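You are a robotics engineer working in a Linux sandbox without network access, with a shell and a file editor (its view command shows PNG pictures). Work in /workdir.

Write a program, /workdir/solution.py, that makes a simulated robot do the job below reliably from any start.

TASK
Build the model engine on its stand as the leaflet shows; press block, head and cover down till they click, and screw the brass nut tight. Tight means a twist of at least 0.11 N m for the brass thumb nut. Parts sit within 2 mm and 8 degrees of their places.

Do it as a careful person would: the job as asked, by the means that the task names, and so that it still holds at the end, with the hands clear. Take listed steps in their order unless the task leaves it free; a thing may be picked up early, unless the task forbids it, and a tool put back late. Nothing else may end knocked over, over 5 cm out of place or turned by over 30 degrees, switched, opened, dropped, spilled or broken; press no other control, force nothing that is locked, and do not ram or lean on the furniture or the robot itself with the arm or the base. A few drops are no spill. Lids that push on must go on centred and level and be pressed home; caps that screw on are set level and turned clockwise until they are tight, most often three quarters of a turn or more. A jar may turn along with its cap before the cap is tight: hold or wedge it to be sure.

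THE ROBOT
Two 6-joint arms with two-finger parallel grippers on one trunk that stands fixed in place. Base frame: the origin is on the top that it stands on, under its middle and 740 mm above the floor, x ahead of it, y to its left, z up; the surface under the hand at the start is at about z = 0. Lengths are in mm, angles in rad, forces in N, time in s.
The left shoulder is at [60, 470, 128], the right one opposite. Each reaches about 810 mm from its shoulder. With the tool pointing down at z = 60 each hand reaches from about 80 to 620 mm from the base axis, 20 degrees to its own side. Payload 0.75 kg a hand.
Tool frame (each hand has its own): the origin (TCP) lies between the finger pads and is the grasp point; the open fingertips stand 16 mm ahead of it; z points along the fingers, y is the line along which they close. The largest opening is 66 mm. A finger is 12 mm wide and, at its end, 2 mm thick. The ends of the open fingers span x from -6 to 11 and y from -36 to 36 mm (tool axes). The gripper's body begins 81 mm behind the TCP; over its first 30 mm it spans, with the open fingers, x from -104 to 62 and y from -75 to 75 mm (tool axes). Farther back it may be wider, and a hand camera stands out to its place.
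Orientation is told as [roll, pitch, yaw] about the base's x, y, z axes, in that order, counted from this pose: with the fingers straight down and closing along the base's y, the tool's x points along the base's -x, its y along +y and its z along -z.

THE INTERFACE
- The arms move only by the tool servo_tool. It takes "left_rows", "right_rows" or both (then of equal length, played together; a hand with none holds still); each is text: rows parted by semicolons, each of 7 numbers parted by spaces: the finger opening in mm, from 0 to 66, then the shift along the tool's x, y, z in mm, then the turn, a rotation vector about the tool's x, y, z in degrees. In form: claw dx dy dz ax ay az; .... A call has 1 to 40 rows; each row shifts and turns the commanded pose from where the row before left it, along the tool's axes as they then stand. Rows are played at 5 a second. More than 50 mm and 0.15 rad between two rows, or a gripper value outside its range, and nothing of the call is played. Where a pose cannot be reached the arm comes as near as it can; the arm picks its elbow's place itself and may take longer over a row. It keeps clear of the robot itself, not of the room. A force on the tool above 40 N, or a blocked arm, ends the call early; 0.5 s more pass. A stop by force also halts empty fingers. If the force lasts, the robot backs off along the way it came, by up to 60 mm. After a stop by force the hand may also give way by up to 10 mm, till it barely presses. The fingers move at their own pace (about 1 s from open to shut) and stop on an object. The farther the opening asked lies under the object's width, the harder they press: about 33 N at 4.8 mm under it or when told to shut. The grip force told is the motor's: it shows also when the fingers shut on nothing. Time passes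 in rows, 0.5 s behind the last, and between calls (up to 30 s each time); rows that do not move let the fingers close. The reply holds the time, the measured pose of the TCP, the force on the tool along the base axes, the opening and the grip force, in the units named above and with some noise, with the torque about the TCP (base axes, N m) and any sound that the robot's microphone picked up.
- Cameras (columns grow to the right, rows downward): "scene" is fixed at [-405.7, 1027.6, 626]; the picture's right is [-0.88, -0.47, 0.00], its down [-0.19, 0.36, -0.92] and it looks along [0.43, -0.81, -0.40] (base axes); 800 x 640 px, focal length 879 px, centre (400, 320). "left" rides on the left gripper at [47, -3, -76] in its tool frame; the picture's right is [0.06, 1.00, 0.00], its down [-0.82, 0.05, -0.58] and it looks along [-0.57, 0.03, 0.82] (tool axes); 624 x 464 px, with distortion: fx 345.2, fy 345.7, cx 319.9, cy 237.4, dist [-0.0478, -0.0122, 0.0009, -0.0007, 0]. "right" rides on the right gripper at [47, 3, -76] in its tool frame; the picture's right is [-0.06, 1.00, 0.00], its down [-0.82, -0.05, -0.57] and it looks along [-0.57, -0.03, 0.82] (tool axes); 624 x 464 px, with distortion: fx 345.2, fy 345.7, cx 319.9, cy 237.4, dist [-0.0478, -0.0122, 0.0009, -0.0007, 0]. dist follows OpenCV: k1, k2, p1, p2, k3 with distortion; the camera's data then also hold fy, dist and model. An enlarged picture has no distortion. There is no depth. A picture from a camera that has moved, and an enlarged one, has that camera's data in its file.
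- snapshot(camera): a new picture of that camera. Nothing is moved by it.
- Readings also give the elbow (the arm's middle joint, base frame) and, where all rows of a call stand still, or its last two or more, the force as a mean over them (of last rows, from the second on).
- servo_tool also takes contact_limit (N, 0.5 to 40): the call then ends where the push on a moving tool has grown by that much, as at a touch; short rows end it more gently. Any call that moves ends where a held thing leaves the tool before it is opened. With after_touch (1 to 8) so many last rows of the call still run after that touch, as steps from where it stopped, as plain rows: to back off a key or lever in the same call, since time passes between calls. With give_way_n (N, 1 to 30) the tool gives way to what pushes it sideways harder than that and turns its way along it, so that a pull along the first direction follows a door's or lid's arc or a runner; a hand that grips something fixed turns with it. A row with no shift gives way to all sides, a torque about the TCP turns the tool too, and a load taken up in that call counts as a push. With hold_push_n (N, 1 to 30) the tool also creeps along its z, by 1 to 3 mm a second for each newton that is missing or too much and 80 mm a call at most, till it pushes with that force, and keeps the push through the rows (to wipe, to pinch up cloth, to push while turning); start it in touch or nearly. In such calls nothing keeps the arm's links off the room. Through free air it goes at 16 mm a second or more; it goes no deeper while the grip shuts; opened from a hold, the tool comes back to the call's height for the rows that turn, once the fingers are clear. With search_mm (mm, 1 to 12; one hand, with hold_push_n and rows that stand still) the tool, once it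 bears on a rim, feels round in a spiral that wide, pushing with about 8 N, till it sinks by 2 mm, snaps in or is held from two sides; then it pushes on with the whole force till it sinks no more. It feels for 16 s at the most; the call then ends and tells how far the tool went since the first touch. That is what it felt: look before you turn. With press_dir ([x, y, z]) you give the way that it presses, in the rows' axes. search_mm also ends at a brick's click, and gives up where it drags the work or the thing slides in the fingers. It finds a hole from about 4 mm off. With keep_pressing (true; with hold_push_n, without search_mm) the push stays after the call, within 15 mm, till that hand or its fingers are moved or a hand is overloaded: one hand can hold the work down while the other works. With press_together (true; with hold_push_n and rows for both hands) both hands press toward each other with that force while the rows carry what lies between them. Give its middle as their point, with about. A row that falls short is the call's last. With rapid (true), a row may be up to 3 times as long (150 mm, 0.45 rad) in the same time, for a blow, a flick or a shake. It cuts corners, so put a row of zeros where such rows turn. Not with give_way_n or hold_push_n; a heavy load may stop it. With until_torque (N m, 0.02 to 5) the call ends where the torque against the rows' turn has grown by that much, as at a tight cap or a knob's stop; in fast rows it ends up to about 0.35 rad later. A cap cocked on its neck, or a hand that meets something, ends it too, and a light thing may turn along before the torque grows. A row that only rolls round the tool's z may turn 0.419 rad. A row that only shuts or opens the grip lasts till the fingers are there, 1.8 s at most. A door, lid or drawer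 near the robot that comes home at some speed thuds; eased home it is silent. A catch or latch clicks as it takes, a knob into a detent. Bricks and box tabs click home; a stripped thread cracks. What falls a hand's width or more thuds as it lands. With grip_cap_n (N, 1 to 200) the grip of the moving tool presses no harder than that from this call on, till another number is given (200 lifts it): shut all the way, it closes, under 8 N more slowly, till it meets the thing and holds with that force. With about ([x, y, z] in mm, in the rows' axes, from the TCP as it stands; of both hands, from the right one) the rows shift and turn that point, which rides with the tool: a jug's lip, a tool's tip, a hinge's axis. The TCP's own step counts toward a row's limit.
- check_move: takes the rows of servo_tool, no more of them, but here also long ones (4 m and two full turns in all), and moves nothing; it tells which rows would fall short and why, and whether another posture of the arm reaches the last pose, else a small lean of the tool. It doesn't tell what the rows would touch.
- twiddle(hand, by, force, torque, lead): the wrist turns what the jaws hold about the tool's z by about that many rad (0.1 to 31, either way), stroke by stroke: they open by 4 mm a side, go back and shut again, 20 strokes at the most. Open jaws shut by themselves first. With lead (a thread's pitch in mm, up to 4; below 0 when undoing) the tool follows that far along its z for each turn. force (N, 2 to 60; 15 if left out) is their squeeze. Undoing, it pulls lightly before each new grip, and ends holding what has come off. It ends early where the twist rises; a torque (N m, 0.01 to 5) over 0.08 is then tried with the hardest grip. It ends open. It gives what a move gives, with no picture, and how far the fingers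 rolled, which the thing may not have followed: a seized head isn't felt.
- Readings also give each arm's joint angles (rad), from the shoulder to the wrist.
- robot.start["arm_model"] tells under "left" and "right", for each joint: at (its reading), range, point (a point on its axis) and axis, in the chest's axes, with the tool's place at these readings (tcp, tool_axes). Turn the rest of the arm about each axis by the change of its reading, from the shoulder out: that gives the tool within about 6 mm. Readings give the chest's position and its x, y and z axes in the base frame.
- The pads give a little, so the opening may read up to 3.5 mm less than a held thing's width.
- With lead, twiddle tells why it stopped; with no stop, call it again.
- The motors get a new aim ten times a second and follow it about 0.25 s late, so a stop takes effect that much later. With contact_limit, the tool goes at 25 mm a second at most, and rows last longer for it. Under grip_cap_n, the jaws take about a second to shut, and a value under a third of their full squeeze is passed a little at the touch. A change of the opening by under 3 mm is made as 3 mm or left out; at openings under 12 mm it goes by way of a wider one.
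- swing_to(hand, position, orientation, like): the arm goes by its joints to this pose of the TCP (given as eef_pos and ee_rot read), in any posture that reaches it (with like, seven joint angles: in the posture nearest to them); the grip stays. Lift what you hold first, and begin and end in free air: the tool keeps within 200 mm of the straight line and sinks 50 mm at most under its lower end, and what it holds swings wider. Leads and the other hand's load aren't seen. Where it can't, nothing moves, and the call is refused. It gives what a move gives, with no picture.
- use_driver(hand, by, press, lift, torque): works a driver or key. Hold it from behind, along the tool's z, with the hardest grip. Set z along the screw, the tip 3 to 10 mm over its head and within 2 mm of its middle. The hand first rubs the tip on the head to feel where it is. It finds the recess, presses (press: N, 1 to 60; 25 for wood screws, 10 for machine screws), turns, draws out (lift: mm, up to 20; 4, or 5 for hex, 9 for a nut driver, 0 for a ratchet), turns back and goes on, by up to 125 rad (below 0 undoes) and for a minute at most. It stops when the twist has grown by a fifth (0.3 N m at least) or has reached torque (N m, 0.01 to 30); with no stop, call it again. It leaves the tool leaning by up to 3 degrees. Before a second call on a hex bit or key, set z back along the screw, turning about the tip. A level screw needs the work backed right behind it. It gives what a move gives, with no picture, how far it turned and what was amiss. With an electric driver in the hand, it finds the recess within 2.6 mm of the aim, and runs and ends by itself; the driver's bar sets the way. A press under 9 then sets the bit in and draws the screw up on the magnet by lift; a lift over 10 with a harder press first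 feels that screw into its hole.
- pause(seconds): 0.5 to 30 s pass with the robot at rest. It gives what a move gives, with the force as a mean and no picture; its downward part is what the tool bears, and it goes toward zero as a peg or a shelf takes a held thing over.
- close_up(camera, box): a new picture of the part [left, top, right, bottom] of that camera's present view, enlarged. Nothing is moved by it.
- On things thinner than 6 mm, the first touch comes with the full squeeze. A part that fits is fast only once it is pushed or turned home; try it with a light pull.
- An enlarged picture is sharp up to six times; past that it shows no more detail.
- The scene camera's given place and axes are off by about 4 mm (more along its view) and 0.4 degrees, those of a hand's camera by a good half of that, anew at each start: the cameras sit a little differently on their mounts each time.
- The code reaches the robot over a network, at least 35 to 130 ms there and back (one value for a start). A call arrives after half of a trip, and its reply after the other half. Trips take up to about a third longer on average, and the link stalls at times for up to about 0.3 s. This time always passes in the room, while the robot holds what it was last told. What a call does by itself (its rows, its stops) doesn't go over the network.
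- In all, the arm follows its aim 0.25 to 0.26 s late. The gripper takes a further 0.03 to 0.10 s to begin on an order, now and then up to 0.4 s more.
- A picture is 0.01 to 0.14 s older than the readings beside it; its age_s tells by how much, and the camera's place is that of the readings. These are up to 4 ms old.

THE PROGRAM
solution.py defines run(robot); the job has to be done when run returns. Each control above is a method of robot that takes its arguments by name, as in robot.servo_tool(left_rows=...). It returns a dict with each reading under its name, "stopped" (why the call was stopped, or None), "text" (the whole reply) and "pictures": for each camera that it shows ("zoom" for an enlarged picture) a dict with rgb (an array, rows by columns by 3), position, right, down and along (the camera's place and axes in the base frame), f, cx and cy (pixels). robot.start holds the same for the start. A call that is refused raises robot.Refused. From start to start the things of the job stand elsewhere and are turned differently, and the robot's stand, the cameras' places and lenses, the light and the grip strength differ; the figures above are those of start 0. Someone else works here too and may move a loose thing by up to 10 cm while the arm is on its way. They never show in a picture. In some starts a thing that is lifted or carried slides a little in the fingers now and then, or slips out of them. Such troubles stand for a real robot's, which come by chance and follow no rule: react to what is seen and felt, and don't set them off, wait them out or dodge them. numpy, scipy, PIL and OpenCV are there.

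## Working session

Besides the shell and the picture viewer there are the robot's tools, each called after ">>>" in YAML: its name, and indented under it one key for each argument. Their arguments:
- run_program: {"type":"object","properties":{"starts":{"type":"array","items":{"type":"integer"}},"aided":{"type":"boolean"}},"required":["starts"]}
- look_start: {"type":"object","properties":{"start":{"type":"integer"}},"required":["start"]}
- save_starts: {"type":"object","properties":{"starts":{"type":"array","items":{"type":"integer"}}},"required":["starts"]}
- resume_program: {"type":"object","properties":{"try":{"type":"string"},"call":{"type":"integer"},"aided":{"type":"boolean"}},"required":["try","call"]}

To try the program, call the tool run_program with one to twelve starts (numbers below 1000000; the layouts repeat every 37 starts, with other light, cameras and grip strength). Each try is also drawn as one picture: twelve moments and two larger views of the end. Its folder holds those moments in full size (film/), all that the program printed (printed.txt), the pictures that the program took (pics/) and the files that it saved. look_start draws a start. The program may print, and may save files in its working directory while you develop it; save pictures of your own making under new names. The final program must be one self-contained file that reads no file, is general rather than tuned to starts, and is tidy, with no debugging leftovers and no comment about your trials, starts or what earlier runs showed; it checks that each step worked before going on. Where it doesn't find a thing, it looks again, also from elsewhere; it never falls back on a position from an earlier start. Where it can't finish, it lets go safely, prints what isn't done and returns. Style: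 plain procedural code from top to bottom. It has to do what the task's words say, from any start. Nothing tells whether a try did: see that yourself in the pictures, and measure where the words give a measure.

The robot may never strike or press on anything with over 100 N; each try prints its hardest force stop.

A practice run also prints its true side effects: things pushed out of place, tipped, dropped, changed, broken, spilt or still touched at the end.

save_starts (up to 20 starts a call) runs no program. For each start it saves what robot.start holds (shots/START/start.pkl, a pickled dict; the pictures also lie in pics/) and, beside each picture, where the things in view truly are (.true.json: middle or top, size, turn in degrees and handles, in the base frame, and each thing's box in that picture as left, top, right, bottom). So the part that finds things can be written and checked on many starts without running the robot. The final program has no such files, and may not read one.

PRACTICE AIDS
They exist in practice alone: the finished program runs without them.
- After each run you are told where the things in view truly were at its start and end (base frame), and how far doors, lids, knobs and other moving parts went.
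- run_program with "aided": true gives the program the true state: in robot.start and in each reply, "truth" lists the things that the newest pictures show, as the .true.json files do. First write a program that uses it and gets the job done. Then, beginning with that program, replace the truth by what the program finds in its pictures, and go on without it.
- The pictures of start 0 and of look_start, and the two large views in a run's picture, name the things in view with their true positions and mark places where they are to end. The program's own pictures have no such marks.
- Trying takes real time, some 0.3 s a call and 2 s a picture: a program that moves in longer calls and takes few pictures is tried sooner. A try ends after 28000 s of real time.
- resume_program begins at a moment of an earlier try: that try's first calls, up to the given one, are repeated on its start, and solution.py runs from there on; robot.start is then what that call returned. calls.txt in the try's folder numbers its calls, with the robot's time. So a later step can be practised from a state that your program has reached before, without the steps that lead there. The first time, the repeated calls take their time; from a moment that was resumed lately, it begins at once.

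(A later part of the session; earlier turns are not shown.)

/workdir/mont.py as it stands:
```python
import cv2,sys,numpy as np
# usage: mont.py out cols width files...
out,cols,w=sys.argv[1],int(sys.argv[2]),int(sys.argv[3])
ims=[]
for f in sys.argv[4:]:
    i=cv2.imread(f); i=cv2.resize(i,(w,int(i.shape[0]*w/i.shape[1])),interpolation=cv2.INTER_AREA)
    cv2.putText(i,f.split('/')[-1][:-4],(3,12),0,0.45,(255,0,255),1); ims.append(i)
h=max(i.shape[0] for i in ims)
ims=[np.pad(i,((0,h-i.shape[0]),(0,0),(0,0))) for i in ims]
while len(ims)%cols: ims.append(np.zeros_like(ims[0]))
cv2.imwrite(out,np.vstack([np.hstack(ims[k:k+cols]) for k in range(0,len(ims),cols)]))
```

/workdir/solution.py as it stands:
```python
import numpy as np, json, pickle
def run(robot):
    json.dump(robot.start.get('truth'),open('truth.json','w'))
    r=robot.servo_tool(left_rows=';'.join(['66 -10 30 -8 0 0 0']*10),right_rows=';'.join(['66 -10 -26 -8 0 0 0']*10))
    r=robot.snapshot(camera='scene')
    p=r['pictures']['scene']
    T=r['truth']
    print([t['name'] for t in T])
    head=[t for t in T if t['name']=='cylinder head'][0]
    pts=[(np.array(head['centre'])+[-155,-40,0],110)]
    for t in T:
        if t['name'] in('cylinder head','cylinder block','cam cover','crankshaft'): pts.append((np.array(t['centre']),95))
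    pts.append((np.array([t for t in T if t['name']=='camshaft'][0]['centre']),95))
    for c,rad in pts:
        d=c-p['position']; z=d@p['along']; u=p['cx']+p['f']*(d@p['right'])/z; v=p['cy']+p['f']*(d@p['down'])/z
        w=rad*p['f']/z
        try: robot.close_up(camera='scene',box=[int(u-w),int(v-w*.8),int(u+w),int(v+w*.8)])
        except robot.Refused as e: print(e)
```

View /workdir/v/a.png

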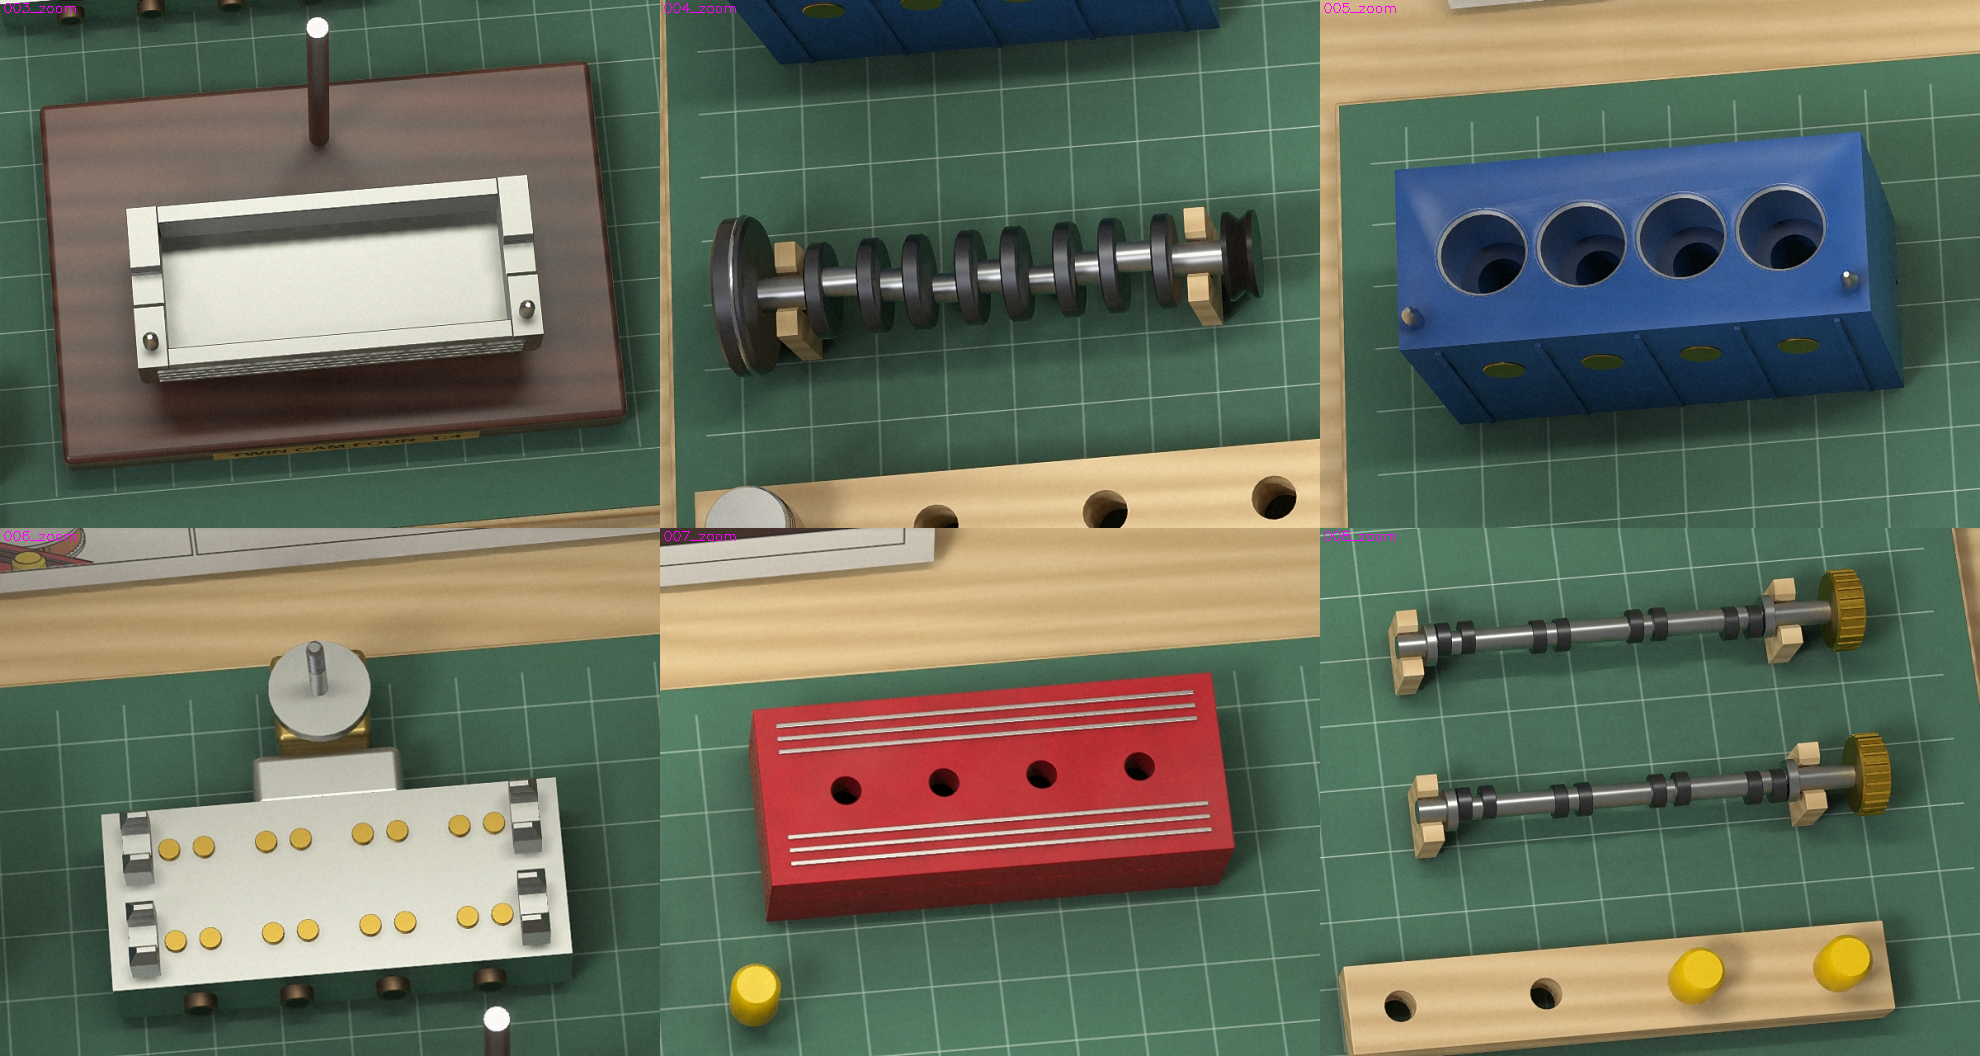

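View /workdir/v/b.png

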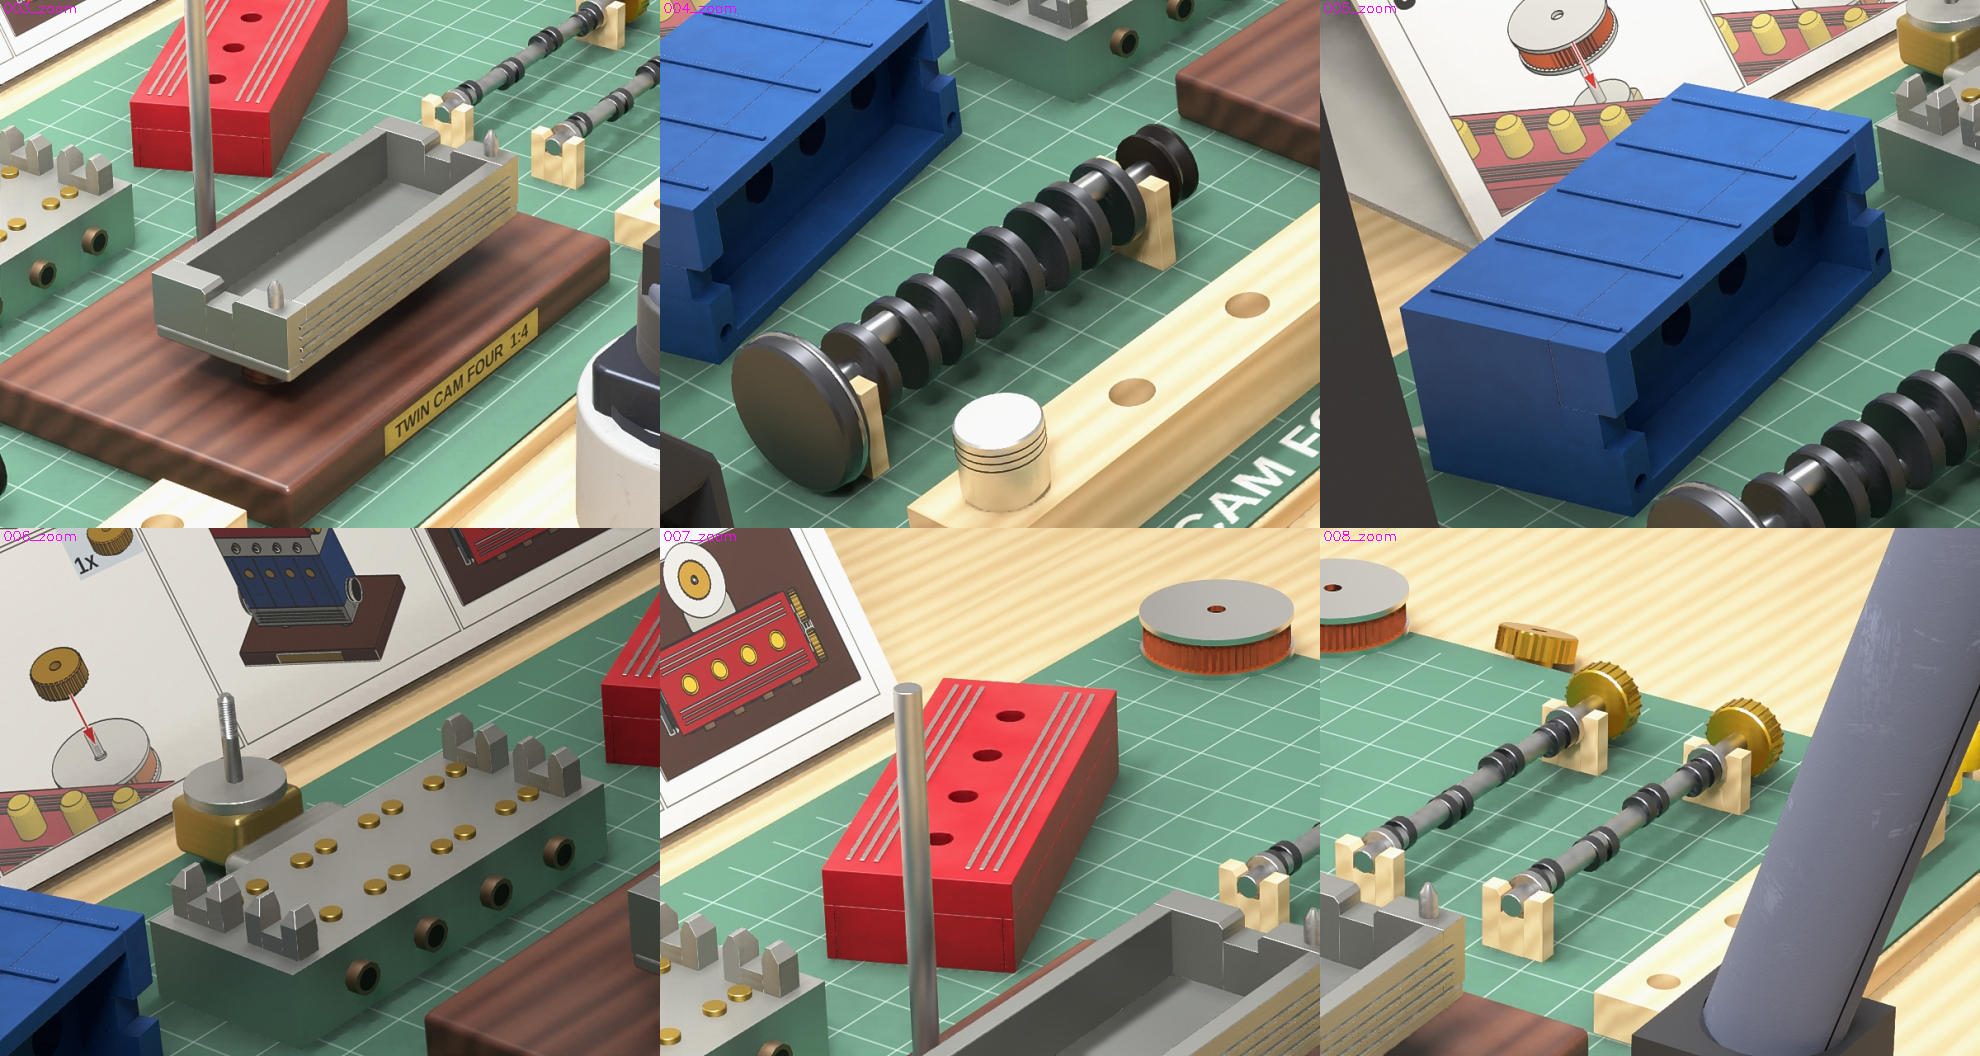

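```bash
cd /workdir; mkdir -p src
cat > src/kin.py <<'E'
import numpy as np, cv2
from scipy.spatial.transform import Rotation

DOWN = np.diag([-1.0, 1.0, -1.0])
JOINTS = [0, 1, 3, 4, 5, 6]

def rot(v):
    return cv2.Rodrigues(np.asarray(v, float))[0]

def rotvec(R):
    return Rotation.from_matrix(R).as_rotvec()

def pose(R=np.eye(3), p=(0, 0, 0)):
    T = np.eye(4)
    T[:3, :3], T[:3, 3] = R, p
    return T

def inv(T):
    return pose(T[:3, :3].T, -T[:3, :3].T @ T[:3, 3])

def read_pose(r, h):
    return pose(Rotation.from_euler('xyz', r[h + '_ee_rot']).as_matrix() @ DOWN, r[h + '_eef_pos'])

def model(start, h):
    m = start['arm_model'][h]
    c = np.array(start['chest position'])
    return dict(at=np.array(m['at'])[JOINTS], point=np.array(m['point'])[JOINTS] + c,
                axis=np.array([a / np.linalg.norm(a) for a in np.array(m['axis'])[JOINTS]]), range=np.array(m['range'])[JOINTS],
                tool=pose(Rotation.from_matrix(np.array(m['tool_axes']).T).as_matrix(), np.array(m['tcp']) + c))

def fk(m, q, jac=False):
    T = np.eye(4); ax = []; pt = []
    for a, p, d in zip(m['axis'], m['point'], q - m['at']):
        ax.append(T[:3, :3] @ a); pt.append(T[:3, :3] @ p + T[:3, 3])
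        R = rot(a * d)
        T = T @ pose(R, p - R @ p)
    T = T @ m['tool']
    if jac:
        ax = np.array(ax)
        return T, np.vstack([np.cross(ax, T[:3, 3] - np.array(pt)).T, ax.T])
    return T

def ikn(m, T, q):
    q = np.array(q, float)
    for i in range(30):
        F, J = fk(m, q, True)
        e = np.r_[T[:3, 3] - F[:3, 3], rotvec(T[:3, :3] @ F[:3, :3].T)]
        d = np.linalg.solve(J, e)
        q += d * min(1, 0.4 / np.abs(d).max())
        if np.abs(d).max() < 1e-7: break
    return q

def rows_between(A, B, claw, step=30, turn=0.14, n=None):
    D = inv(A) @ B
    w = rotvec(D[:3, :3])
    n = n or int(max(1, np.ceil(np.linalg.norm(D[:3, 3]) / step), np.ceil(np.linalg.norm(w) / turn)))
    out = []
    for i in range(n):
        d = rot(w * i / n).T @ D[:3, 3] / n
        out.append(' '.join('%.4f' % x for x in [claw, *d, *np.degrees(w / n)]))
    return out
E
cat > exp1.py <<'E'
import pickle, os, time, sys
def run(robot):
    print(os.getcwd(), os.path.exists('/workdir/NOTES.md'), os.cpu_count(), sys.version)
    log=[('start',{}, {k:v for k,v in robot.start.items() if k!='pictures'})]
    def call(name,**k):
        t=time.time(); r=getattr(robot,name)(**k); r['wall']=time.time()-t
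        log.append((name,k,{a:b for a,b in r.items() if a!='pictures'})); return r
    def show(tag,r): print(tag,r['t'],r['left_eef_pos'],r['left_ee_rot'],r['left_ft_force'],round(r['wall'],2))
    show('start',dict(robot.start,wall=0))
    for i in range(3): show('zero',call('servo_tool',left_rows='66 0 0 0 0 0 0'))
    for ax in range(3):
        for sg in (1,-1):
            for i in range(8):
                d=[0,0,0]; d[ax]=sg*1.0
                show(str(d),call('servo_tool',left_rows='66 %f %f %f 0 0 0'%tuple(d)))
    for d in ([0,0,40],[0,0,0],[0,0,-40],[0,0,0],[40,0,0],[0,0,0],[-40,0,0],[0,0,0]):
        show(str(d),call('servo_tool',left_rows='66 %f %f %f 0 0 0'%tuple(d)))
    show('pause',call('pause',seconds=10))
    r=call('snapshot',camera='left'); print(r['text'],r['wall'],r.keys())
    r=call('close_up',camera='left',box=[156,116,468,348]); print(r['text'],r['wall'],{k:(v.shape if k=='rgb' else v) for k,v in r['pictures']['zoom'].items()})
    r=call('check_move',left_rows='66 -400 0 0 0 0 0'); print(r)
    pickle.dump(log,open('log.pkl','wb'))
E
cat src/kin.py exp1.py > solution.py
```

```text
(no output)
```

>>> run_program:
  starts: [22]

```text
start 22: the program ran to its end; ended at 62 s after 63 calls; force stops 0; side effects: none; picture: runs/006_start22/film.png
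truly, at the start (base frame, mm): crankshaft middle [285.0, 223.0, 34.0], turned -90.0 degrees; piston middle [212.0, 290.0, 36.0], turned -90.0 degrees; piston middle [164.0, 243.0, 14.0], turned -1.0 degrees; piston middle [178.0, 158.0, 22.0], turned 13.0 degrees; piston middle [164.0, 336.0, 23.0], turned 163.0 degrees; camshaft middle [258.0, -208.0, 25.0], turned -90.0 degrees; camshaft middle [308.0, -208.0, 25.0], turned -90.0 degrees; spark plug boot middle [365.0, -62.0, 23.0], turned 53.0 degrees; spark plug boot middle [365.0, -234.0, 23.0], turned 92.0 degrees; spark plug boot middle [202.0, -214.0, 25.0], turned -90.0 degrees; spark plug boot middle [202.0, -256.0, 25.0], turned -90.0 degrees; air cleaner middle [388.0, -318.0, 16.0], turned -137.0 degrees; cylinder block middle [390.0, 223.0, 48.0], turned -90.0 degrees; cylinder head middle [411.0, 45.0, 39.0], turned -90.0 degrees; cam cover middle [420.0, -135.0, 24.0], turned -90.0 degrees; brass thumb nut middle [180.0, -323.0, 9.0], turned 118.0 degrees
truly, at the end (base frame, mm): crankshaft middle [285.0, 223.0, 34.0], turned -90.0 degrees; piston middle [212.0, 290.0, 36.0], turned -90.0 degrees; piston middle [164.0, 243.0, 14.0], turned -1.0 degrees; piston middle [178.0, 158.0, 22.0], turned 13.0 degrees; piston middle [164.0, 336.0, 23.0], turned 163.0 degrees; camshaft middle [258.0, -208.0, 25.0], turned -90.0 degrees; camshaft middle [308.0, -208.0, 25.0], turned -90.0 degrees; spark plug boot middle [365.0, -62.0, 23.0], turned 53.0 degrees; spark plug boot middle [365.0, -234.0, 23.0], turned 92.0 degrees; spark plug boot middle [202.0, -214.0, 25.0], turned -90.0 degrees; spark plug boot middle [202.0, -256.0, 25.0], turned -90.0 degrees; air cleaner middle [388.0, -318.0, 16.0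], turned -137.0 degrees; cylinder block middle [390.0, 223.0, 48.0], turned -90.0 degrees; cylinder head middle [411.0, 45.0, 39.0], turned -90.0 degrees; cam cover middle [420.0, -135.0, 24.0], turned -90.0 degrees; brass thumb nut middle [180.0, -323.0, 9.0], turned 118.0 degrees
, 229.2] [0.003, 0.002, -0.005] [-0.4, -0.2, 3.1] 0.38
[0, 0, 1.0] 35.2 [335.6, 109.3, 227.1] [0.005, 0.002, -0.005] [2.0, -2.5, 5.2] 0.36
[0, 0, 1.0] 36.1 [335.2, 109.6, 224.7] [0.007, 0.004, -0.005] [3.2, -4.6, 4.7] 0.36
[0, 0, 1.0] 36.9 [335.0, 109.4, 223.2] [0.007, 0.004, -0.005] [4.2, -3.8, 4.3] 0.54
[0, 0, -1.0] 37.8 [334.9, 109.4, 223.0] [0.009, 0.005, -0.005] [2.2, -1.0, 0.9] 0.39
[0, 0, -1.0] 38.6 [334.7, 109.5, 224.0] [0.01, 0.005, -0.005] [-5.9, 7.9, -4.5] 0.38
[0, 0, -1.0] 39.5 [334.6, 109.7, 224.3] [0.011, 0.007, -0.006] [-4.6, 7.4, -4.7] 0.36
[0, 0, -1.0] 40.3 [334.5, 109.7, 224.4] [0.011, 0.007, -0.006] [-5.3, 5.6, -4.5] 0.38
[0, 0, -1.0] 41.2 [334.3, 110.1, 226.6] [0.011, 0.007, -0.006] [-5.1, 7.9, -5.5] 0.37
[0, 0, -1.0] 42.0 [334.2, 110.2, 226.8] [0.011, 0.007, -0.006] [-5.6, 7.6, -5.4] 0.53
[0, 0, -1.0] 42.9 [334.6, 110.1, 229.2] [0.01, 0.005, -0.005] [-6.0, 8.9, -5.5] 0.37
[0, 0, -1.0] 43.8 [334.4, 110.1, 230.7] [0.009, 0.005, -0.005] [-7.7, 8.5, -5.3] 0.37
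[0, 0, 40] 44.6 [335.6, 108.2, 190.7] [0.01, 0.007, -0.005] [3.4, -4.5, 2.7] 0.38
[0, 0, 0] 45.5 [335.6, 108.1, 189.7] [0.011, 0.007, -0.007] [4.4, -5.5, 3.0] 0.37
[0, 0, -40] 46.3 [335.4, 108.9, 230.7] [0.007, 0.004, -0.005] [-7.0, 9.4, -3.7] 0.38
[0, 0, 0] 47.2 [335.0, 109.1, 231.5] [0.007, 0.004, -0.005] [-6.8, 9.7, -5.2] 0.53
[40, 0, 0] 48.0 [295.0, 105.5, 224.4] [0.021, 0.012, -0.011] [8.0, -11.7, 4.6] 0.38
[0, 0, 0] 48.9 [294.9, 106.0, 223.0] [0.023, 0.014, -0.011] [7.1, -11.4, 4.1] 0.36
[-40, 0, 0] 49.7 [334.3, 111.1, 230.1] [0.007, 0.003, 0.0] [-6.5, 9.7, -5.3] 0.4
[0, 0, 0] 50.5 [334.7, 110.6, 230.2] [0.007, 0.003, 0.0] [-6.4, 9.9, -5.9] 0.38
pause 61.2 [334.9, 110.1, 230.3] [0.007, 0.003, -0.002] [-3.4, 5.6, -2.4] 4.07
taken 0.639209508895874 dict_keys(['stopped', 'text', 'taken', 'pictures', 'wall'])
1.94 times; it has an f, cx and cy of its own 0.41283655166625977 {'position': array([288.9, 106.3, 306.4]), 'right': array([-0.0583,  0.9983,  0.0081]), 'down': array([0.8197, 0.0432, 0.5713]), 'along': array([ 0.5698,  0.0399, -0.8208]), 'f': 671.2, 'cx': 327.6, 'cy': 240.3, 'age_s': 0.102, 'rgb': (458, 624, 3)}
{'stopped': None, 'text': 'left hand would fall short: row 1 (row 1: the arm is stretched; short by 297.0 mm and 0.0 rad; no clear posture reaches the last pose from here)', 'left hand would fall short': 'row 1 (row 1: the arm is stretched; short by 297.0 mm and 0.0 rad; no clear posture reaches the last pose from here)', 'pictures': {}, 'wall': 0.14350485801696777}
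```

```bash
cd /workdir; d=$(ls -d runs/* | tail -1); ls $d; head -c 6500 $d/printed.txt
```

```text
calls.txt
film
film.png
log.pkl
pics
printed.txt
solution.py
/workdir/runs/006_start22 True 2 3.13.15 (main, Aug  5 2026, 12:25:43) [GCC 15.3.0]
start 0.0 [335.1, 108.8, 229.8] [0.012, 0.009, -0.005] [0.5, -0.7, -0.8] 0
zero 0.8 [335.4, 108.4, 229.4] [0.01, 0.007, -0.005] [5.1, -5.7, 4.8] 0.47
zero 1.7 [335.4, 108.4, 229.4] [0.01, 0.009, -0.005] [5.8, -6.1, 4.5] 0.42
zero 2.5 [335.4, 108.5, 229.3] [0.01, 0.009, -0.005] [4.2, -5.4, 3.7] 0.43
[1.0, 0, 0] 3.4 [335.2, 108.5, 229.1] [0.01, 0.009, -0.005] [3.6, -3.8, 3.2] 0.45
[1.0, 0, 0] 4.2 [334.2, 108.5, 227.6] [0.014, 0.01, -0.005] [6.3, -7.5, 4.1] 0.42
[1.0, 0, 0] 5.2 [333.5, 108.0, 227.4] [0.014, 0.01, -0.005] [5.0, -7.5, 3.4] 0.46
[1.0, 0, 0] 6.0 [333.0, 107.8, 226.0] [0.016, 0.012, -0.005] [7.3, -8.0, 4.2] 0.6
[1.0, 0, 0] 6.9 [332.5, 107.4, 226.0] [0.016, 0.012, -0.005] [5.4, -6.8, 2.7] 0.46
[1.0, 0, 0] 7.8 [331.2, 107.9, 224.3] [0.021, 0.016, -0.006] [9.3, -12.1, 3.1] 0.46
[1.0, 0, 0] 8.6 [329.9, 107.3, 223.2] [0.023, 0.016, -0.006] [9.0, -12.4, 4.9] 0.46
[1.0, 0, 0] 9.4 [329.0, 107.5, 223.3] [0.023, 0.016, -0.006] [9.2, -12.4, 4.2] 0.45
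[-1.0, 0, 0] 10.3 [328.9, 107.6, 223.4] [0.023, 0.016, -0.006] [6.3, -8.4, 1.5] 0.45
[-1.0, 0, 0] 11.2 [328.9, 107.6, 223.5] [0.023, 0.016, -0.006] [3.0, -4.5, -1.3] 0.58
[-1.0, 0, 0] 12.0 [328.9, 107.6, 223.7] [0.023, 0.016, -0.006] [2.1, -2.0, -0.9] 0.45
[-1.0, 0, 0] 12.9 [329.6, 108.2, 223.9] [0.021, 0.016, -0.005] [-2.5, 1.9, -4.4] 0.45
[-1.0, 0, 0] 13.7 [330.6, 108.0, 224.7] [0.019, 0.014, -0.005] [-1.4, 2.3, -4.3] 0.44
[-1.0, 0, 0] 14.6 [331.0, 107.9, 226.8] [0.016, 0.011, -0.005] [-4.4, 4.6, -5.5] 0.44
[-1.0, 0, 0] 15.5 [333.0, 109.1, 227.6] [0.014, 0.009, -0.005] [-5.2, 6.3, -6.0] 0.45
[-1.0, 0, 0] 16.3 [333.2, 108.8, 228.3] [0.012, 0.009, -0.005] [-5.6, 7.1, -5.7] 0.52
[0, 1.0, 0] 17.2 [333.5, 109.0, 228.5] [0.012, 0.009, -0.005] [-5.4, 5.7, -5.2] 0.39
[0, 1.0, 0] 18.0 [333.6, 109.0, 228.6] [0.012, 0.009, -0.005] [0.8, 0.7, -0.3] 0.4
[0, 1.0, 0] 18.9 [334.0, 109.4, 228.3] [0.014, 0.009, -0.005] [5.5, -7.9, 4.8] 0.41
[0, 1.0, 0] 19.9 [333.8, 110.1, 227.9] [0.014, 0.011, -0.005] [5.4, -8.0, 5.0] 0.42
[0, 1.0, 0] 20.7 [335.0, 111.1, 226.9] [0.015, 0.011, -0.005] [6.7, -8.1, 2.6] 0.39
[0, 1.0, 0] 21.6 [335.3, 112.1, 226.0] [0.019, 0.012, -0.005] [7.1, -10.3, 3.5] 0.51
[0, 1.0, 0] 22.4 [335.5, 112.9, 224.6] [0.021, 0.014, -0.006] [8.2, -11.5, 3.7] 0.39
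[0, 1.0, 0] 23.3 [334.9, 114.1, 223.1] [0.023, 0.016, -0.005] [10.2, -12.6, 4.8] 0.41
[0, -1.0, 0] 24.2 [335.0, 114.0, 222.6] [0.023, 0.016, -0.005] [9.2, -12.8, 3.9] 0.38
[0, -1.0, 0] 25.0 [335.0, 114.0, 222.7] [0.023, 0.016, -0.005] [3.5, -3.2, -1.8] 0.38
[0, -1.0, 0] 25.9 [335.1, 113.7, 224.4] [0.019, 0.014, -0.005] [-1.8, 2.6, -5.3] 0.4
[0, -1.0, 0] 26.7 [335.5, 112.9, 226.3] [0.016, 0.011, -0.005] [-3.7, 4.4, -5.2] 0.51
[0, -1.0, 0] 27.5 [335.5, 112.8, 226.5] [0.016, 0.011, -0.005] [-3.6, 4.4, -3.8] 0.38
[0, -1.0, 0] 28.4 [335.8, 112.6, 229.0] [0.012, 0.007, -0.005] [-4.6, 7.9, -5.3] 0.39
[0, -1.0, 0] 29.2 [335.4, 111.2, 231.5] [0.007, 0.004, -0.005] [-7.3, 9.2, -5.6] 0.39
[0, -1.0, 0] 30.1 [335.2, 111.1, 231.8] [0.007, 0.004, -0.005] [-6.4, 9.1, -6.0] 0.38
[0, 0, 1.0] 31.0 [335.1, 110.9, 231.9] [0.007, 0.004, -0.005] [-4.4, 6.3, -2.6] 0.38
[0, 0, 1.0] 31.8 [335.1, 110.8, 231.5] [0.007, 0.004, -0.005] [-1.8, 2.5, 1.0] 0.5
[0, 0, 1.0] 32.7 [335.4, 110.0, 231.4] [0.005, 0.002, -0.005] [-0.1, 0.5, 3.0] 0.38
[0, 0, 1.0] 33.5 [335.4, 109.6, 229.6] [0.005, 0.002, -0.005] [0.9, -2.2, 4.0] 0.37
[0, 0, 1.0] 34.4 [335.3, 109.3, 229.2] [0.003, 0.002, -0.005] [-0.4, -0.2, 3.1] 0.38
[0, 0, 1.0] 35.2 [335.6, 109.3, 227.1] [0.005, 0.002, -0.005] [2.0, -2.5, 5.2] 0.36
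[0, 0, 1.0] 36.1 [335.2, 109.6, 224.7] [0.007, 0.004, -0.005] [3.2, -4.6, 4.7] 0.36
[0, 0, 1.0] 36.9 [335.0, 109.4, 223.2] [0.007, 0.004, -0.005] [4.2, -3.8, 4.3] 0.54
[0, 0, -1.0] 37.8 [334.9, 109.4, 223.0] [0.009, 0.005, -0.005] [2.2, -1.0, 0.9] 0.39
[0, 0, -1.0] 38.6 [334.7, 109.5, 224.0] [0.01, 0.005, -0.005] [-5.9, 7.9, -4.5] 0.38
[0, 0, -1.0] 39.5 [334.6, 109.7, 224.3] [0.011, 0.007, -0.006] [-4.6, 7.4, -4.7] 0.36
[0, 0, -1.0] 40.3 [334.5, 109.7, 224.4] [0.011, 0.007, -0.006] [-5.3, 5.6, -4.5] 0.38
[0, 0, -1.0] 41.2 [334.3, 110.1, 226.6] [0.011, 0.007, -0.006] [-5.1, 7.9, -5.5] 0.37
[0, 0, -1.0] 42.0 [334.2, 110.2, 226.8] [0.011, 0.007, -0.006] [-5.6, 7.6, -5.4] 0.53
[0, 0, -1.0] 42.9 [334.6, 110.1, 229.2] [0.01, 0.005, -0.005] [-6.0, 8.9, -5.5] 0.37
[0, 0, -1.0] 43.8 [334.4, 110.1, 230.7] [0.009, 0.005, -0.005] [-7.7, 8.5, -5.3] 0.37
[0, 0, 40] 44.6 [335.6, 108.2, 190.7] [0.01, 0.007, -0.005] [3.4, -4.5, 2.7] 0.38
[0, 0, 0] 45.5 [335.6, 108.1, 189.7] [0.011, 0.007, -0.007] [4.4, -5.5, 3.0] 0.37
[0, 0, -40] 46.3 [335.4, 108.9, 230.7] [0.007, 0.004, -0.005] [-7.0, 9.4, -3.7] 0.38
[0, 0, 0] 47.2 [335.0, 109.1, 231.5] [0.007, 0.004, -0.005] [-6.8, 9.7, -5.2] 0.53
[40, 0, 0] 48.0 [295.0, 105.5, 224.4] [0.021, 0.012, -0.011] [8.0, -11.7, 4.6] 0.38
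[0, 0, 0] 48.9 [294.9, 106.0, 223.0] [0.023, 0.014, -0.011] [7.1, -11.4, 4.1] 0.36
[-40, 0, 0] 49.7 [334.3, 111.1, 230.1] [0.007, 0.003, 0.0] [-6.5, 9.7, -5.3] 0.4
[0, 0, 0] 50.5 [334.7, 110.6, 230.2] [0.007, 0.003, 0.0] [-6.4, 9.9, -5.9] 0.38
pause 61.2 [334.9, 110.1, 230.3] [0.007, 0.003, -0.002] [-3.4, 5.6, -2.4] 4.07
taken 0.639209508895874 dict_keys(['stopped', 'text', 'taken', 'pictures', 'wall'])
1.94 times; it has an f, cx and cy of its own 0.41283655166625977 {'position': array([288.9, 106.3, 306.4]), 'right': array([-0.0583,  0.9983,  0.0081]), 'down': array([0.8197, 0.0432, 0.5713]), 'along': array([ 0.5698,  0.0399, -0.8208]), 'f': 671.2, 'cx': 327.6, 'cy': 240.3, 'age_s': 0.102, 'rgb': (458, 624, 3)}
{'stopped': None, 'text': 'left hand would fall short: row 1 (row 1: the arm is stretched; short by 297.0 mm and 0.0 rad; no clear posture reaches the last pose from here)', 'left hand would fall short': 'row 1 (row 1: the arm is stretched; short by 297.0 mm and 0.0 rad; no clear posture reaches the last pose from here)', 'pictures': {}, 'wall': 0.14350485801696777}
```

```bash
cd /workdir; python3 -c "import matplotlib; print(matplotlib.__version__)"; pip list 2>/dev/null | head -30; which gcc g++ cc; cat > an1.py <<'E'
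import pickle,sys
exec(open('src/kin.py').read())
np.set_printoptions(precision=1,suppress=True,linewidth=200)
log=pickle.load(open('runs/006_start22/log.pkl','rb'))
s=log[0][2]; m=model(s,'left')
print(m['point'],m['tool'])
C=read_pose(s,'left'); q0=ikn(m,C,m['at'])
for name,k,r in log[1:]:
    if name=='servo_tool':
        for row in k['left_rows'].split(';'):
            v=np.array(row.split(),float); C=C@pose(rot(np.radians(v[4:])),v[1:4])
    if 'left_eef_pos' in r:
        qc=ikn(m,C,q0); q=ikn(m,read_pose(r,'left'),q0)
        print(((qc-q0)*1000)[[0,1,2,4]],((q-q0)*1000),np.round((np.array(r['left_joint angles'])[JOINTS])*1000).astype(int)[:3])
E
python3 an1.py | awk 'NR<12 || NR>26'
```

```text
[[ 60.  470.   80.1]
 [ 60.  470.  128.1]
 [156.9 342.7 388.8]
 [276.9 185.  415.9]
 [336.9 106.2 429.4]
 [335.9 107.5 324.6]] [[ -1.    0.   -0.  335. ]
 [  0.    1.    0.  108.7]
 [  0.    0.   -1.  229.7]
 [  0.    0.    0.    1. ]]
[ 0. -0.  0. -0.] [ 0.2 -0.5  2.  -0.4 -4.4  0.1] [ 920  354 1082]
[ 0. -0.  0. -0.] [-0.5  0.5  0.5  1.2 -2.6 -0.3] [ 920  354 1082]
[ 1.7 -2.5  3.9 -1.3] [ 3.8 -6.2 16.9 -1.2 -9.1  3.6] [ 923  349 1096]
[ 0. -0.  0. -0.] [ 3.3 -5.6 13.7  0.1 -8.   3.3] [ 923  349 1094]
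[-1.3 -3.3  5.  -1.7] [ 2.5 -5.4 12.7  0.  -7.3  2.5] [ 922  349 1093]
[-2.7 -6.6 10.  -3.4] [ 2.4 -5.1 11.9  0.  -6.8  2.4] [ 922  349 1093]
[-4.  -9.9 15.  -5.1] [ 1.7 -4.3 11.6 -1.2 -5.8  1.5] [ 922  349 1094]
[ -5.4 -13.1  19.9  -6.8] [ 0.4 -6.3 16.1  0.4 -7.   0.4] [ 920  347 1096]
[ -6.7 -16.3  24.8  -8.5] [-2.8 -6.4 19.7 -0.3 -9.6 -2.8] [ 918  347 1100]
[ -8.1 -19.6  29.7 -10.1] [-3.9 -6.3 22.5 -2.  -8.9 -4.2] [ 916  347 1103]
[ -9.5 -22.8  34.5 -11.7] [ -5.5  -6.8  28.   -1.7 -11.1  -6.8] [ 915  347 1110]
[-10.8 -26.   39.3 -13.3] [ -6.2 -10.6  38.9  -1.4 -15.3  -6.5] [ 915  344 1119]
[ -9.5 -22.8  34.5 -11.7] [ -6.2 -10.2  40.   -1.4 -16.8  -6.5] [ 915  344 1121]
[ -8.1 -19.6  29.7 -10.1] [ -6.2 -10.2  39.6  -1.4 -16.5  -6.5] [ 915  342 1122]
[ -6.7 -16.3  24.8  -8.5] [ -6.4 -11.8  36.3  -0.5 -15.9  -6.5] [ 915  342 1117]
[ -5.4 -13.1  19.9  -6.8] [ -5.8 -10.7  28.2  -1.  -13.1  -6. ] [ 915  342 1110]
[-4.  -9.9 15.  -5.1] [ -5.7 -10.3  26.9  -1.  -12.2  -5.8] [ 915  342 1110]
[-2.7 -6.6 10.  -3.4] [ -5.6 -12.2  21.4  -1.7 -10.4  -5.8] [ 915  342 1101]
[-1.3 -3.3  5.  -1.7] [ -3.3 -12.   12.7  -1.   -7.6  -3.4] [ 916  342 1093]
[ 0. -0.  0. -0.] [ -2.8 -12.   11.7  -0.9  -6.6  -2.9] [ 916  342 1093]
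[-0.  -0.6  4.3 -3.7] [ -2.4 -11.6  10.6  -0.9  -6.1  -2.5] [ 918  342 1091]
[-0.  -1.2  8.6 -7.4] [ -2.3 -11.5  11.8  -0.9  -7.4  -2.4] [ 918  344 1091]
[ -0.   -1.8  12.9 -11.1] [ -1.6 -10.5  10.6  -1.3  -9.9  -1.7] [ 918  344 1091]
[ -0.   -2.4  17.1 -14.7] [ -1.  -10.1  16.2  -1.3 -15.8  -1.2] [ 918  344 1098]
[ -0.   -3.   21.3 -18.4] [ -1.  -10.9  18.7  -0.1 -19.2  -1. ] [ 920  344 1100]
[ -0.   -3.5  25.5 -22. ] [ -1.  -10.   24.3  -1.3 -24.1  -1.1] [ 920  344 1107]
[ -0.   -4.   29.7 -25.7] [ -0.8 -10.8  33.6  -0.9 -29.8  -0.9] [ 920  344 1114]
[ -0.   -4.5  33.8 -29.3] [ -0.2 -11.3  39.4  -0.9 -35.1  -0.3] [ 920  344 1117]
[ -0.   -4.   29.7 -25.7] [  0.1  -9.9  37.9  -1.4 -32.9   0. ] [ 920  344 1119]
[ -0.   -3.5  25.5 -22. ] [  0.6  -9.6  34.2  -2.  -28.6   0.4] [ 920  344 1115]
[ -0.   -3.   21.3 -18.4] [  0.1  -8.7  31.8  -1.  -25.1  -1. ] [ 920  344 1115]
[ -0.   -2.4  17.1 -14.7] [  0.3  -8.9  31.8  -1.  -24.9  -0.8] [ 920  344 1114]
[ -0.   -1.8  12.9 -11.1] [  0.1  -9.7  25.5  -1.  -17.9  -1. ] [ 920  344 1105]
[-0.  -1.2  8.6 -7.4] [  0.1 -10.1  25.6  -1.  -17.5  -1. ] [ 920  344 1105]
[-0.  -0.6  4.3 -3.7] [ -0.   -9.2  16.1  -2.  -10.9  -0.2] [ 920  344 1098]
[ 0. -0.  0. -0.] [ 0.1 -9.6 11.6 -1.4 -6.9 -0.1] [ 920  344 1091]
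[  -0.   -12.8  153.3 -140.5] [   0.1   -9.7  145.6   -0.4 -138.7    0. ] [ 920  346 1225]
[  -0.   -12.8  153.3 -140.5] [   0.5   -8.8  147.5   -1.  -140.7   -1.6] [ 920  346 1229]
[ 0. -0.  0. -0.] [-0.3 -4.9  4.4 -0.9 -6.6 -0.3] [ 920  347 1087]
[ 0. -0.  0. -0.] [ 0.2 -6.1  3.6 -0.9 -4.5  0.1] [ 920  349 1084]
[ 73.1 -92.4 136.9 -44.6] [ 78.9 -76.3 132.8  -1.3 -47.4  72.6] [ 998  279 1211]
[ 73.1 -92.4 136.9 -44.6] [ 78.2 -76.4 137.7  -0.8 -49.4  72. ] [ 998  278 1218]
[ 0. -0.  0. -0.] [ -0.9 -15.7  23.   -1.7 -14.9   3.9] [ 918  339 1103]
[ 0. -0.  0. -0.] [ -1.  -13.   18.6  -1.7 -13.1   3.8] [ 918  342 1098]
[ 0. -0.  0. -0.] [ -0.6 -10.8  14.9  -1.7 -11.7   2.2] [ 920  344 1093]Traceback (most recent call last):
  File "<string>", line 1, in <module>
    import matplotlib; print(matplotlib.__version__)
    ^^^^^^^^^^^^^^^^^
ModuleNotFoundError: No module named 'matplotlib'
which: no gcc in (/usr/local/sbin:/usr/local/bin:/usr/sbin:/usr/bin:/sbin:/bin)
which: no g++ in (/usr/local/sbin:/usr/local/bin:/usr/sbin:/usr/bin:/sbin:/bin)
which: no cc in (/usr/local/sbin:/usr/local/bin:/usr/sbin:/usr/bin:/sbin:/bin)
```

```bash
cd /workdir; cat > src/kin.py <<'E'
import numpy as np, cv2
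from scipy.spatial.transform import Rotation

DOWN = np.diag([-1.0, 1.0, -1.0])
JOINTS = [0, 1, 3, 4, 5, 6]
X, Y, Z = np.eye(3)

def rot(v):
    return cv2.Rodrigues(np.asarray(v, float))[0]

def rotvec(R):
    return Rotation.from_matrix(R).as_rotvec()

def pose(R=np.eye(3), p=(0, 0, 0)):
    T = np.eye(4)
    T[:3, :3], T[:3, 3] = R, p
    return T

def inv(T):
    return pose(T[:3, :3].T, -T[:3, :3].T @ T[:3, 3])

def read_pose(r, h):
    return pose(Rotation.from_euler('xyz', r[h + '_ee_rot']).as_matrix() @ DOWN, r[h + '_eef_pos'])

def model(start, h):
    m = start['arm_model'][h]
    pt = np.array(m['point']); q=np.array(m['at'])[JOINTS]
    s = m['axis'][0][2]
    up = pt[3]-pt[1]
    return dict(sign=np.array([s,1,1,s,1,s]), shoulder=pt[1]+[0,0,128.0], upper=np.linalg.norm(up), fore=np.linalg.norm(pt[5]-pt[3]), hand=np.linalg.norm(m['tcp']-pt[5]),
                crook=np.arctan2(up@np.cross(m['axis'][1],Z),up[2])-q[1], range=np.array(m['range'])[JOINTS])

def fk(m, q):
    Rw = rot(Z*q[0]); Rf = Rw@rot(Y*(q[1]+q[2]))
    R = Rf@rot(Z*q[3])@rot(Y*q[4])@rot(Z*q[5])
    return pose(R, m['shoulder']+(Rw@rot(Y*(q[1]+m['crook'])))[:,2]*m['upper']+Rf[:,2]*m['fore']+R[:,2]*m['hand'])

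def ik(m, T):
    w = T[:3,3]-T[:3,2]*m['hand']-m['shoulder']
    d = np.linalg.norm(w); a,b=m['upper'],m['fore']
    q0=np.arctan2(w[1],w[0])
    lean=np.arctan2(np.hypot(w[0],w[1]),w[2])-np.arccos((a*a+d*d-b*b)/(2*a*d))
    bend=np.arccos((d*d-a*a-b*b)/(2*a*b))
    W=(rot(Z*q0)@rot(Y*(lean+bend))).T@T[:3,:3]
    return np.array([q0,lean-m['crook'],bend+m['crook'],np.arctan2(W[1,2],W[0,2]),np.arccos(W[2,2]),np.arctan2(W[2,1],-W[2,0])])

def rows_between(A, B, claw, step=30, turn=0.14, n=None):
    D = inv(A) @ B
    w = rotvec(D[:3, :3])
    n = n or int(max(1, np.ceil(np.linalg.norm(D[:3, 3]) / step), np.ceil(np.linalg.norm(w) / turn)))
    out = []
    for i in range(n):
        d = rot(w * i / n).T @ D[:3, 3] / n
        out.append(' '.join('%.4f' % x for x in [claw, *d, *np.degrees(w / n)]))
    return out
E
cat > an1.py <<'E'
import pickle,sys
exec(open('src/kin.py').read())
np.set_printoptions(precision=2,suppress=True,linewidth=200)
for i in (0,1,2,5):
  s=pickle.load(open(f'shots/{i}/start.pkl','rb'))
  for h in('left','right'):
    m=model(s,h); print(m['upper'],m['fore'],m['hand'],m['crook'], (np.array(s['arm_model'][h]['at'])-s[h+'_joint angles'])*1000, fk(m,np.array(s['arm_model'][h]['at'])[JOINTS]*m['sign'])[:3,3]-s['arm_model'][h]['tcp'])
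log=pickle.load(open('runs/006_start22/log.pkl','rb'))
s=log[0][2]; m=model(s,'left');E=[];Q=[]
for name,k,r in log:
    if 'left_eef_pos' in r:
        q=np.array(r['left_joint angles'])[JOINTS]*m['sign']; F=fk(m,q); T=read_pose(r,'left')
        E.append(np.r_[T[:3,3]-F[:3,3],1000*rotvec(T[:3,:3]@F[:3,:3].T)]);Q.append(q)
print(np.mean(E,0),np.std(E,0)); Q=np.array(Q)
for j in range(6): print(np.unique(Q[:,j])[:14]*4096/2/np.pi)
E
python3 an1.py
cat > exp2.py <<'E'
import pickle, os, time, sys
def run(robot):
    log=[('start',{}, robot.start)]
    def call(name,**k):
        r=getattr(robot,name)(**k)
        log.append((name,k,r)); return r
    H=('left','right')
    M={h:model(robot.start,h) for h in H}; C={h:read_pose(robot.start,h) for h in H}
    def go(G,claw=66,n=None):
        n=n or max(len(rows_between(C[h],G[h],claw)) for h in H)
        r=call('servo_tool',**{h+'_rows':';'.join(rows_between(C[h],G[h],claw,n=n)+['%f 0 0 0 0 0 0'%claw]) for h in H}); C.update(G)
        if r['stopped']: print(r['stopped'])
    def snap():
        for h in H: call('snapshot',camera=h)
    rng=np.random.default_rng(0)
    for i in range(40):
        G={}
        for h,s in zip(H,(1,-1)):
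            while True:
                T=pose(rot(Z*rng.uniform(-1.8,1.8))@rot(Y*rng.uniform(-.5,.7))@rot(X*rng.uniform(-.3,.3))@DOWN,[rng.uniform(170,400),s*rng.uniform(170,330),rng.uniform(130,300)])
                if i==0: T=pose(rot(Y*.4)@DOWN,[230,s*200,300])
                q=ik(M[h],T)
                c=T[:3,3]+T[:3,:3]@[47,0,-76]; d=T[:3,:3]@[-.57,0,.82]; hit=c-d*c[2]/d[2]
                if np.isfinite(q).all() and abs(q[5])<2.8 and .5<q[4]<2.1 and 220<hit[0]<440 and abs(hit[1])<280 and s*(T[:3,3]-200*T[:3,2])[1]>140 and np.linalg.norm(rotvec(T[:3,:3]@C[h][:3,:3].T))<2.0: break
            G[h]=T
        go(G); snap()
    G={h:pose(rot(Y*.2)@DOWN,[260,s*170,120]) for h,s in zip(H,(1,-1))}
    go({h:pose(p=[0,0,100])@G[h] for h in H}); go(G); snap()
    q0={h:ik(M[h],G[h]) for h in H}
    for k in list(range(1,13))+list(range(11,-13,-1))+list(range(-11,5)):
        go({h:fk(M[h],q0[h]+k*.0015*np.array([.7,2,-1,1,1,1])) for h in H}); snap()
    for w in (50,30,20,10,0):
        go(C,w); call('pause',seconds=1); snap()
    pickle.dump(log,open('log.pkl','wb'))
E
cat src/kin.py exp2.py > solution.py; df -h /workdir
```

```text
305.9329338270073 300.00413330485964 199.72325853540445 0.19586239695241275 [-0.02  0.02  0.17  0.88 -1.13 -0.6   0.57] [ -0.1    0.03 128.06]
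305.87167243796864 300.0467296938928 199.7190526714965 0.19595804926010862 [ 0.25  0.02  0.   -0.57 -0.78  0.59  0.09] [  0.     0.08 128.  ]
305.85614265533394 300.0776899404553 199.7274643107452 0.19575393377955164 [-1.22  0.86  0.17 -0.56  0.52  0.87 -0.46] [ -0.06  -0.04 127.99]
305.8903071363981 299.94801216210783 199.8253487423455 0.1959434840551396 [ 0.25  0.1   0.    0.62 -0.6  -0.54 -1.03] [ -0.13  -0.07 127.92]
305.90791097975875 300.072291289949 199.72904145366545 0.19577161767019557 [ 1.01 -1.28  0.17 -0.54  0.87  0.51 -0.17] [ -0.06  -0.02 128.05]
305.89066674222016 299.94017736875463 199.72443516004745 0.19583005542436324 [-0.37 -0.4   0.   -0.38  0.35 -0.39 -0.48] [ -0.1   -0.08 127.97]
305.8522682603482 300.00326664888166 199.7221319733995 0.1959417226120361 [ 1.25  0.17  0.17 -0.23 -0.38 -0.34  0.66] [ -0.1   -0.02 127.96]
305.91178467002544 299.9862163500183 199.7263628067161 0.19586291408656364 [ 0.55 -0.65  0.   -0.41 -0.35 -0.94 -1.16] [ -0.11   0.03 128.06]
[ 0.13  0.01  0.05 -0.08 -0.65  1.1 ] [0.33 0.24 0.32 0.83 0.93 0.88]
[-650.59 -607.57 -606.27 -605.61 -604.31 -603.01 -601.7  -601.05 -599.75 -598.44 -597.14 -596.49]
[181.23 181.88 220.99 222.95 224.25 225.56 226.21 227.51 228.82 230.12 230.77]
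[704.05 705.35 706.66 708.61 709.92 711.22 712.53 713.18 714.48 715.78 717.09 717.74 719.04 720.35]
[-0.   1.3]
[1030.   1033.26 1091.28 1092.58 1101.06 1103.66 1105.62 1106.92 1110.18 1111.49 1112.79 1114.09 1114.75 1116.05]
[-644.08 -642.77 -603.01 -601.7  -601.05 -599.75 -598.44 -597.14 -596.49 -595.18 -593.88 -592.58 -591.92]
Filesystem      Size  Used Avail Use% Mounted on
/dev/vda        252G  1.6G   80G   2% /
```

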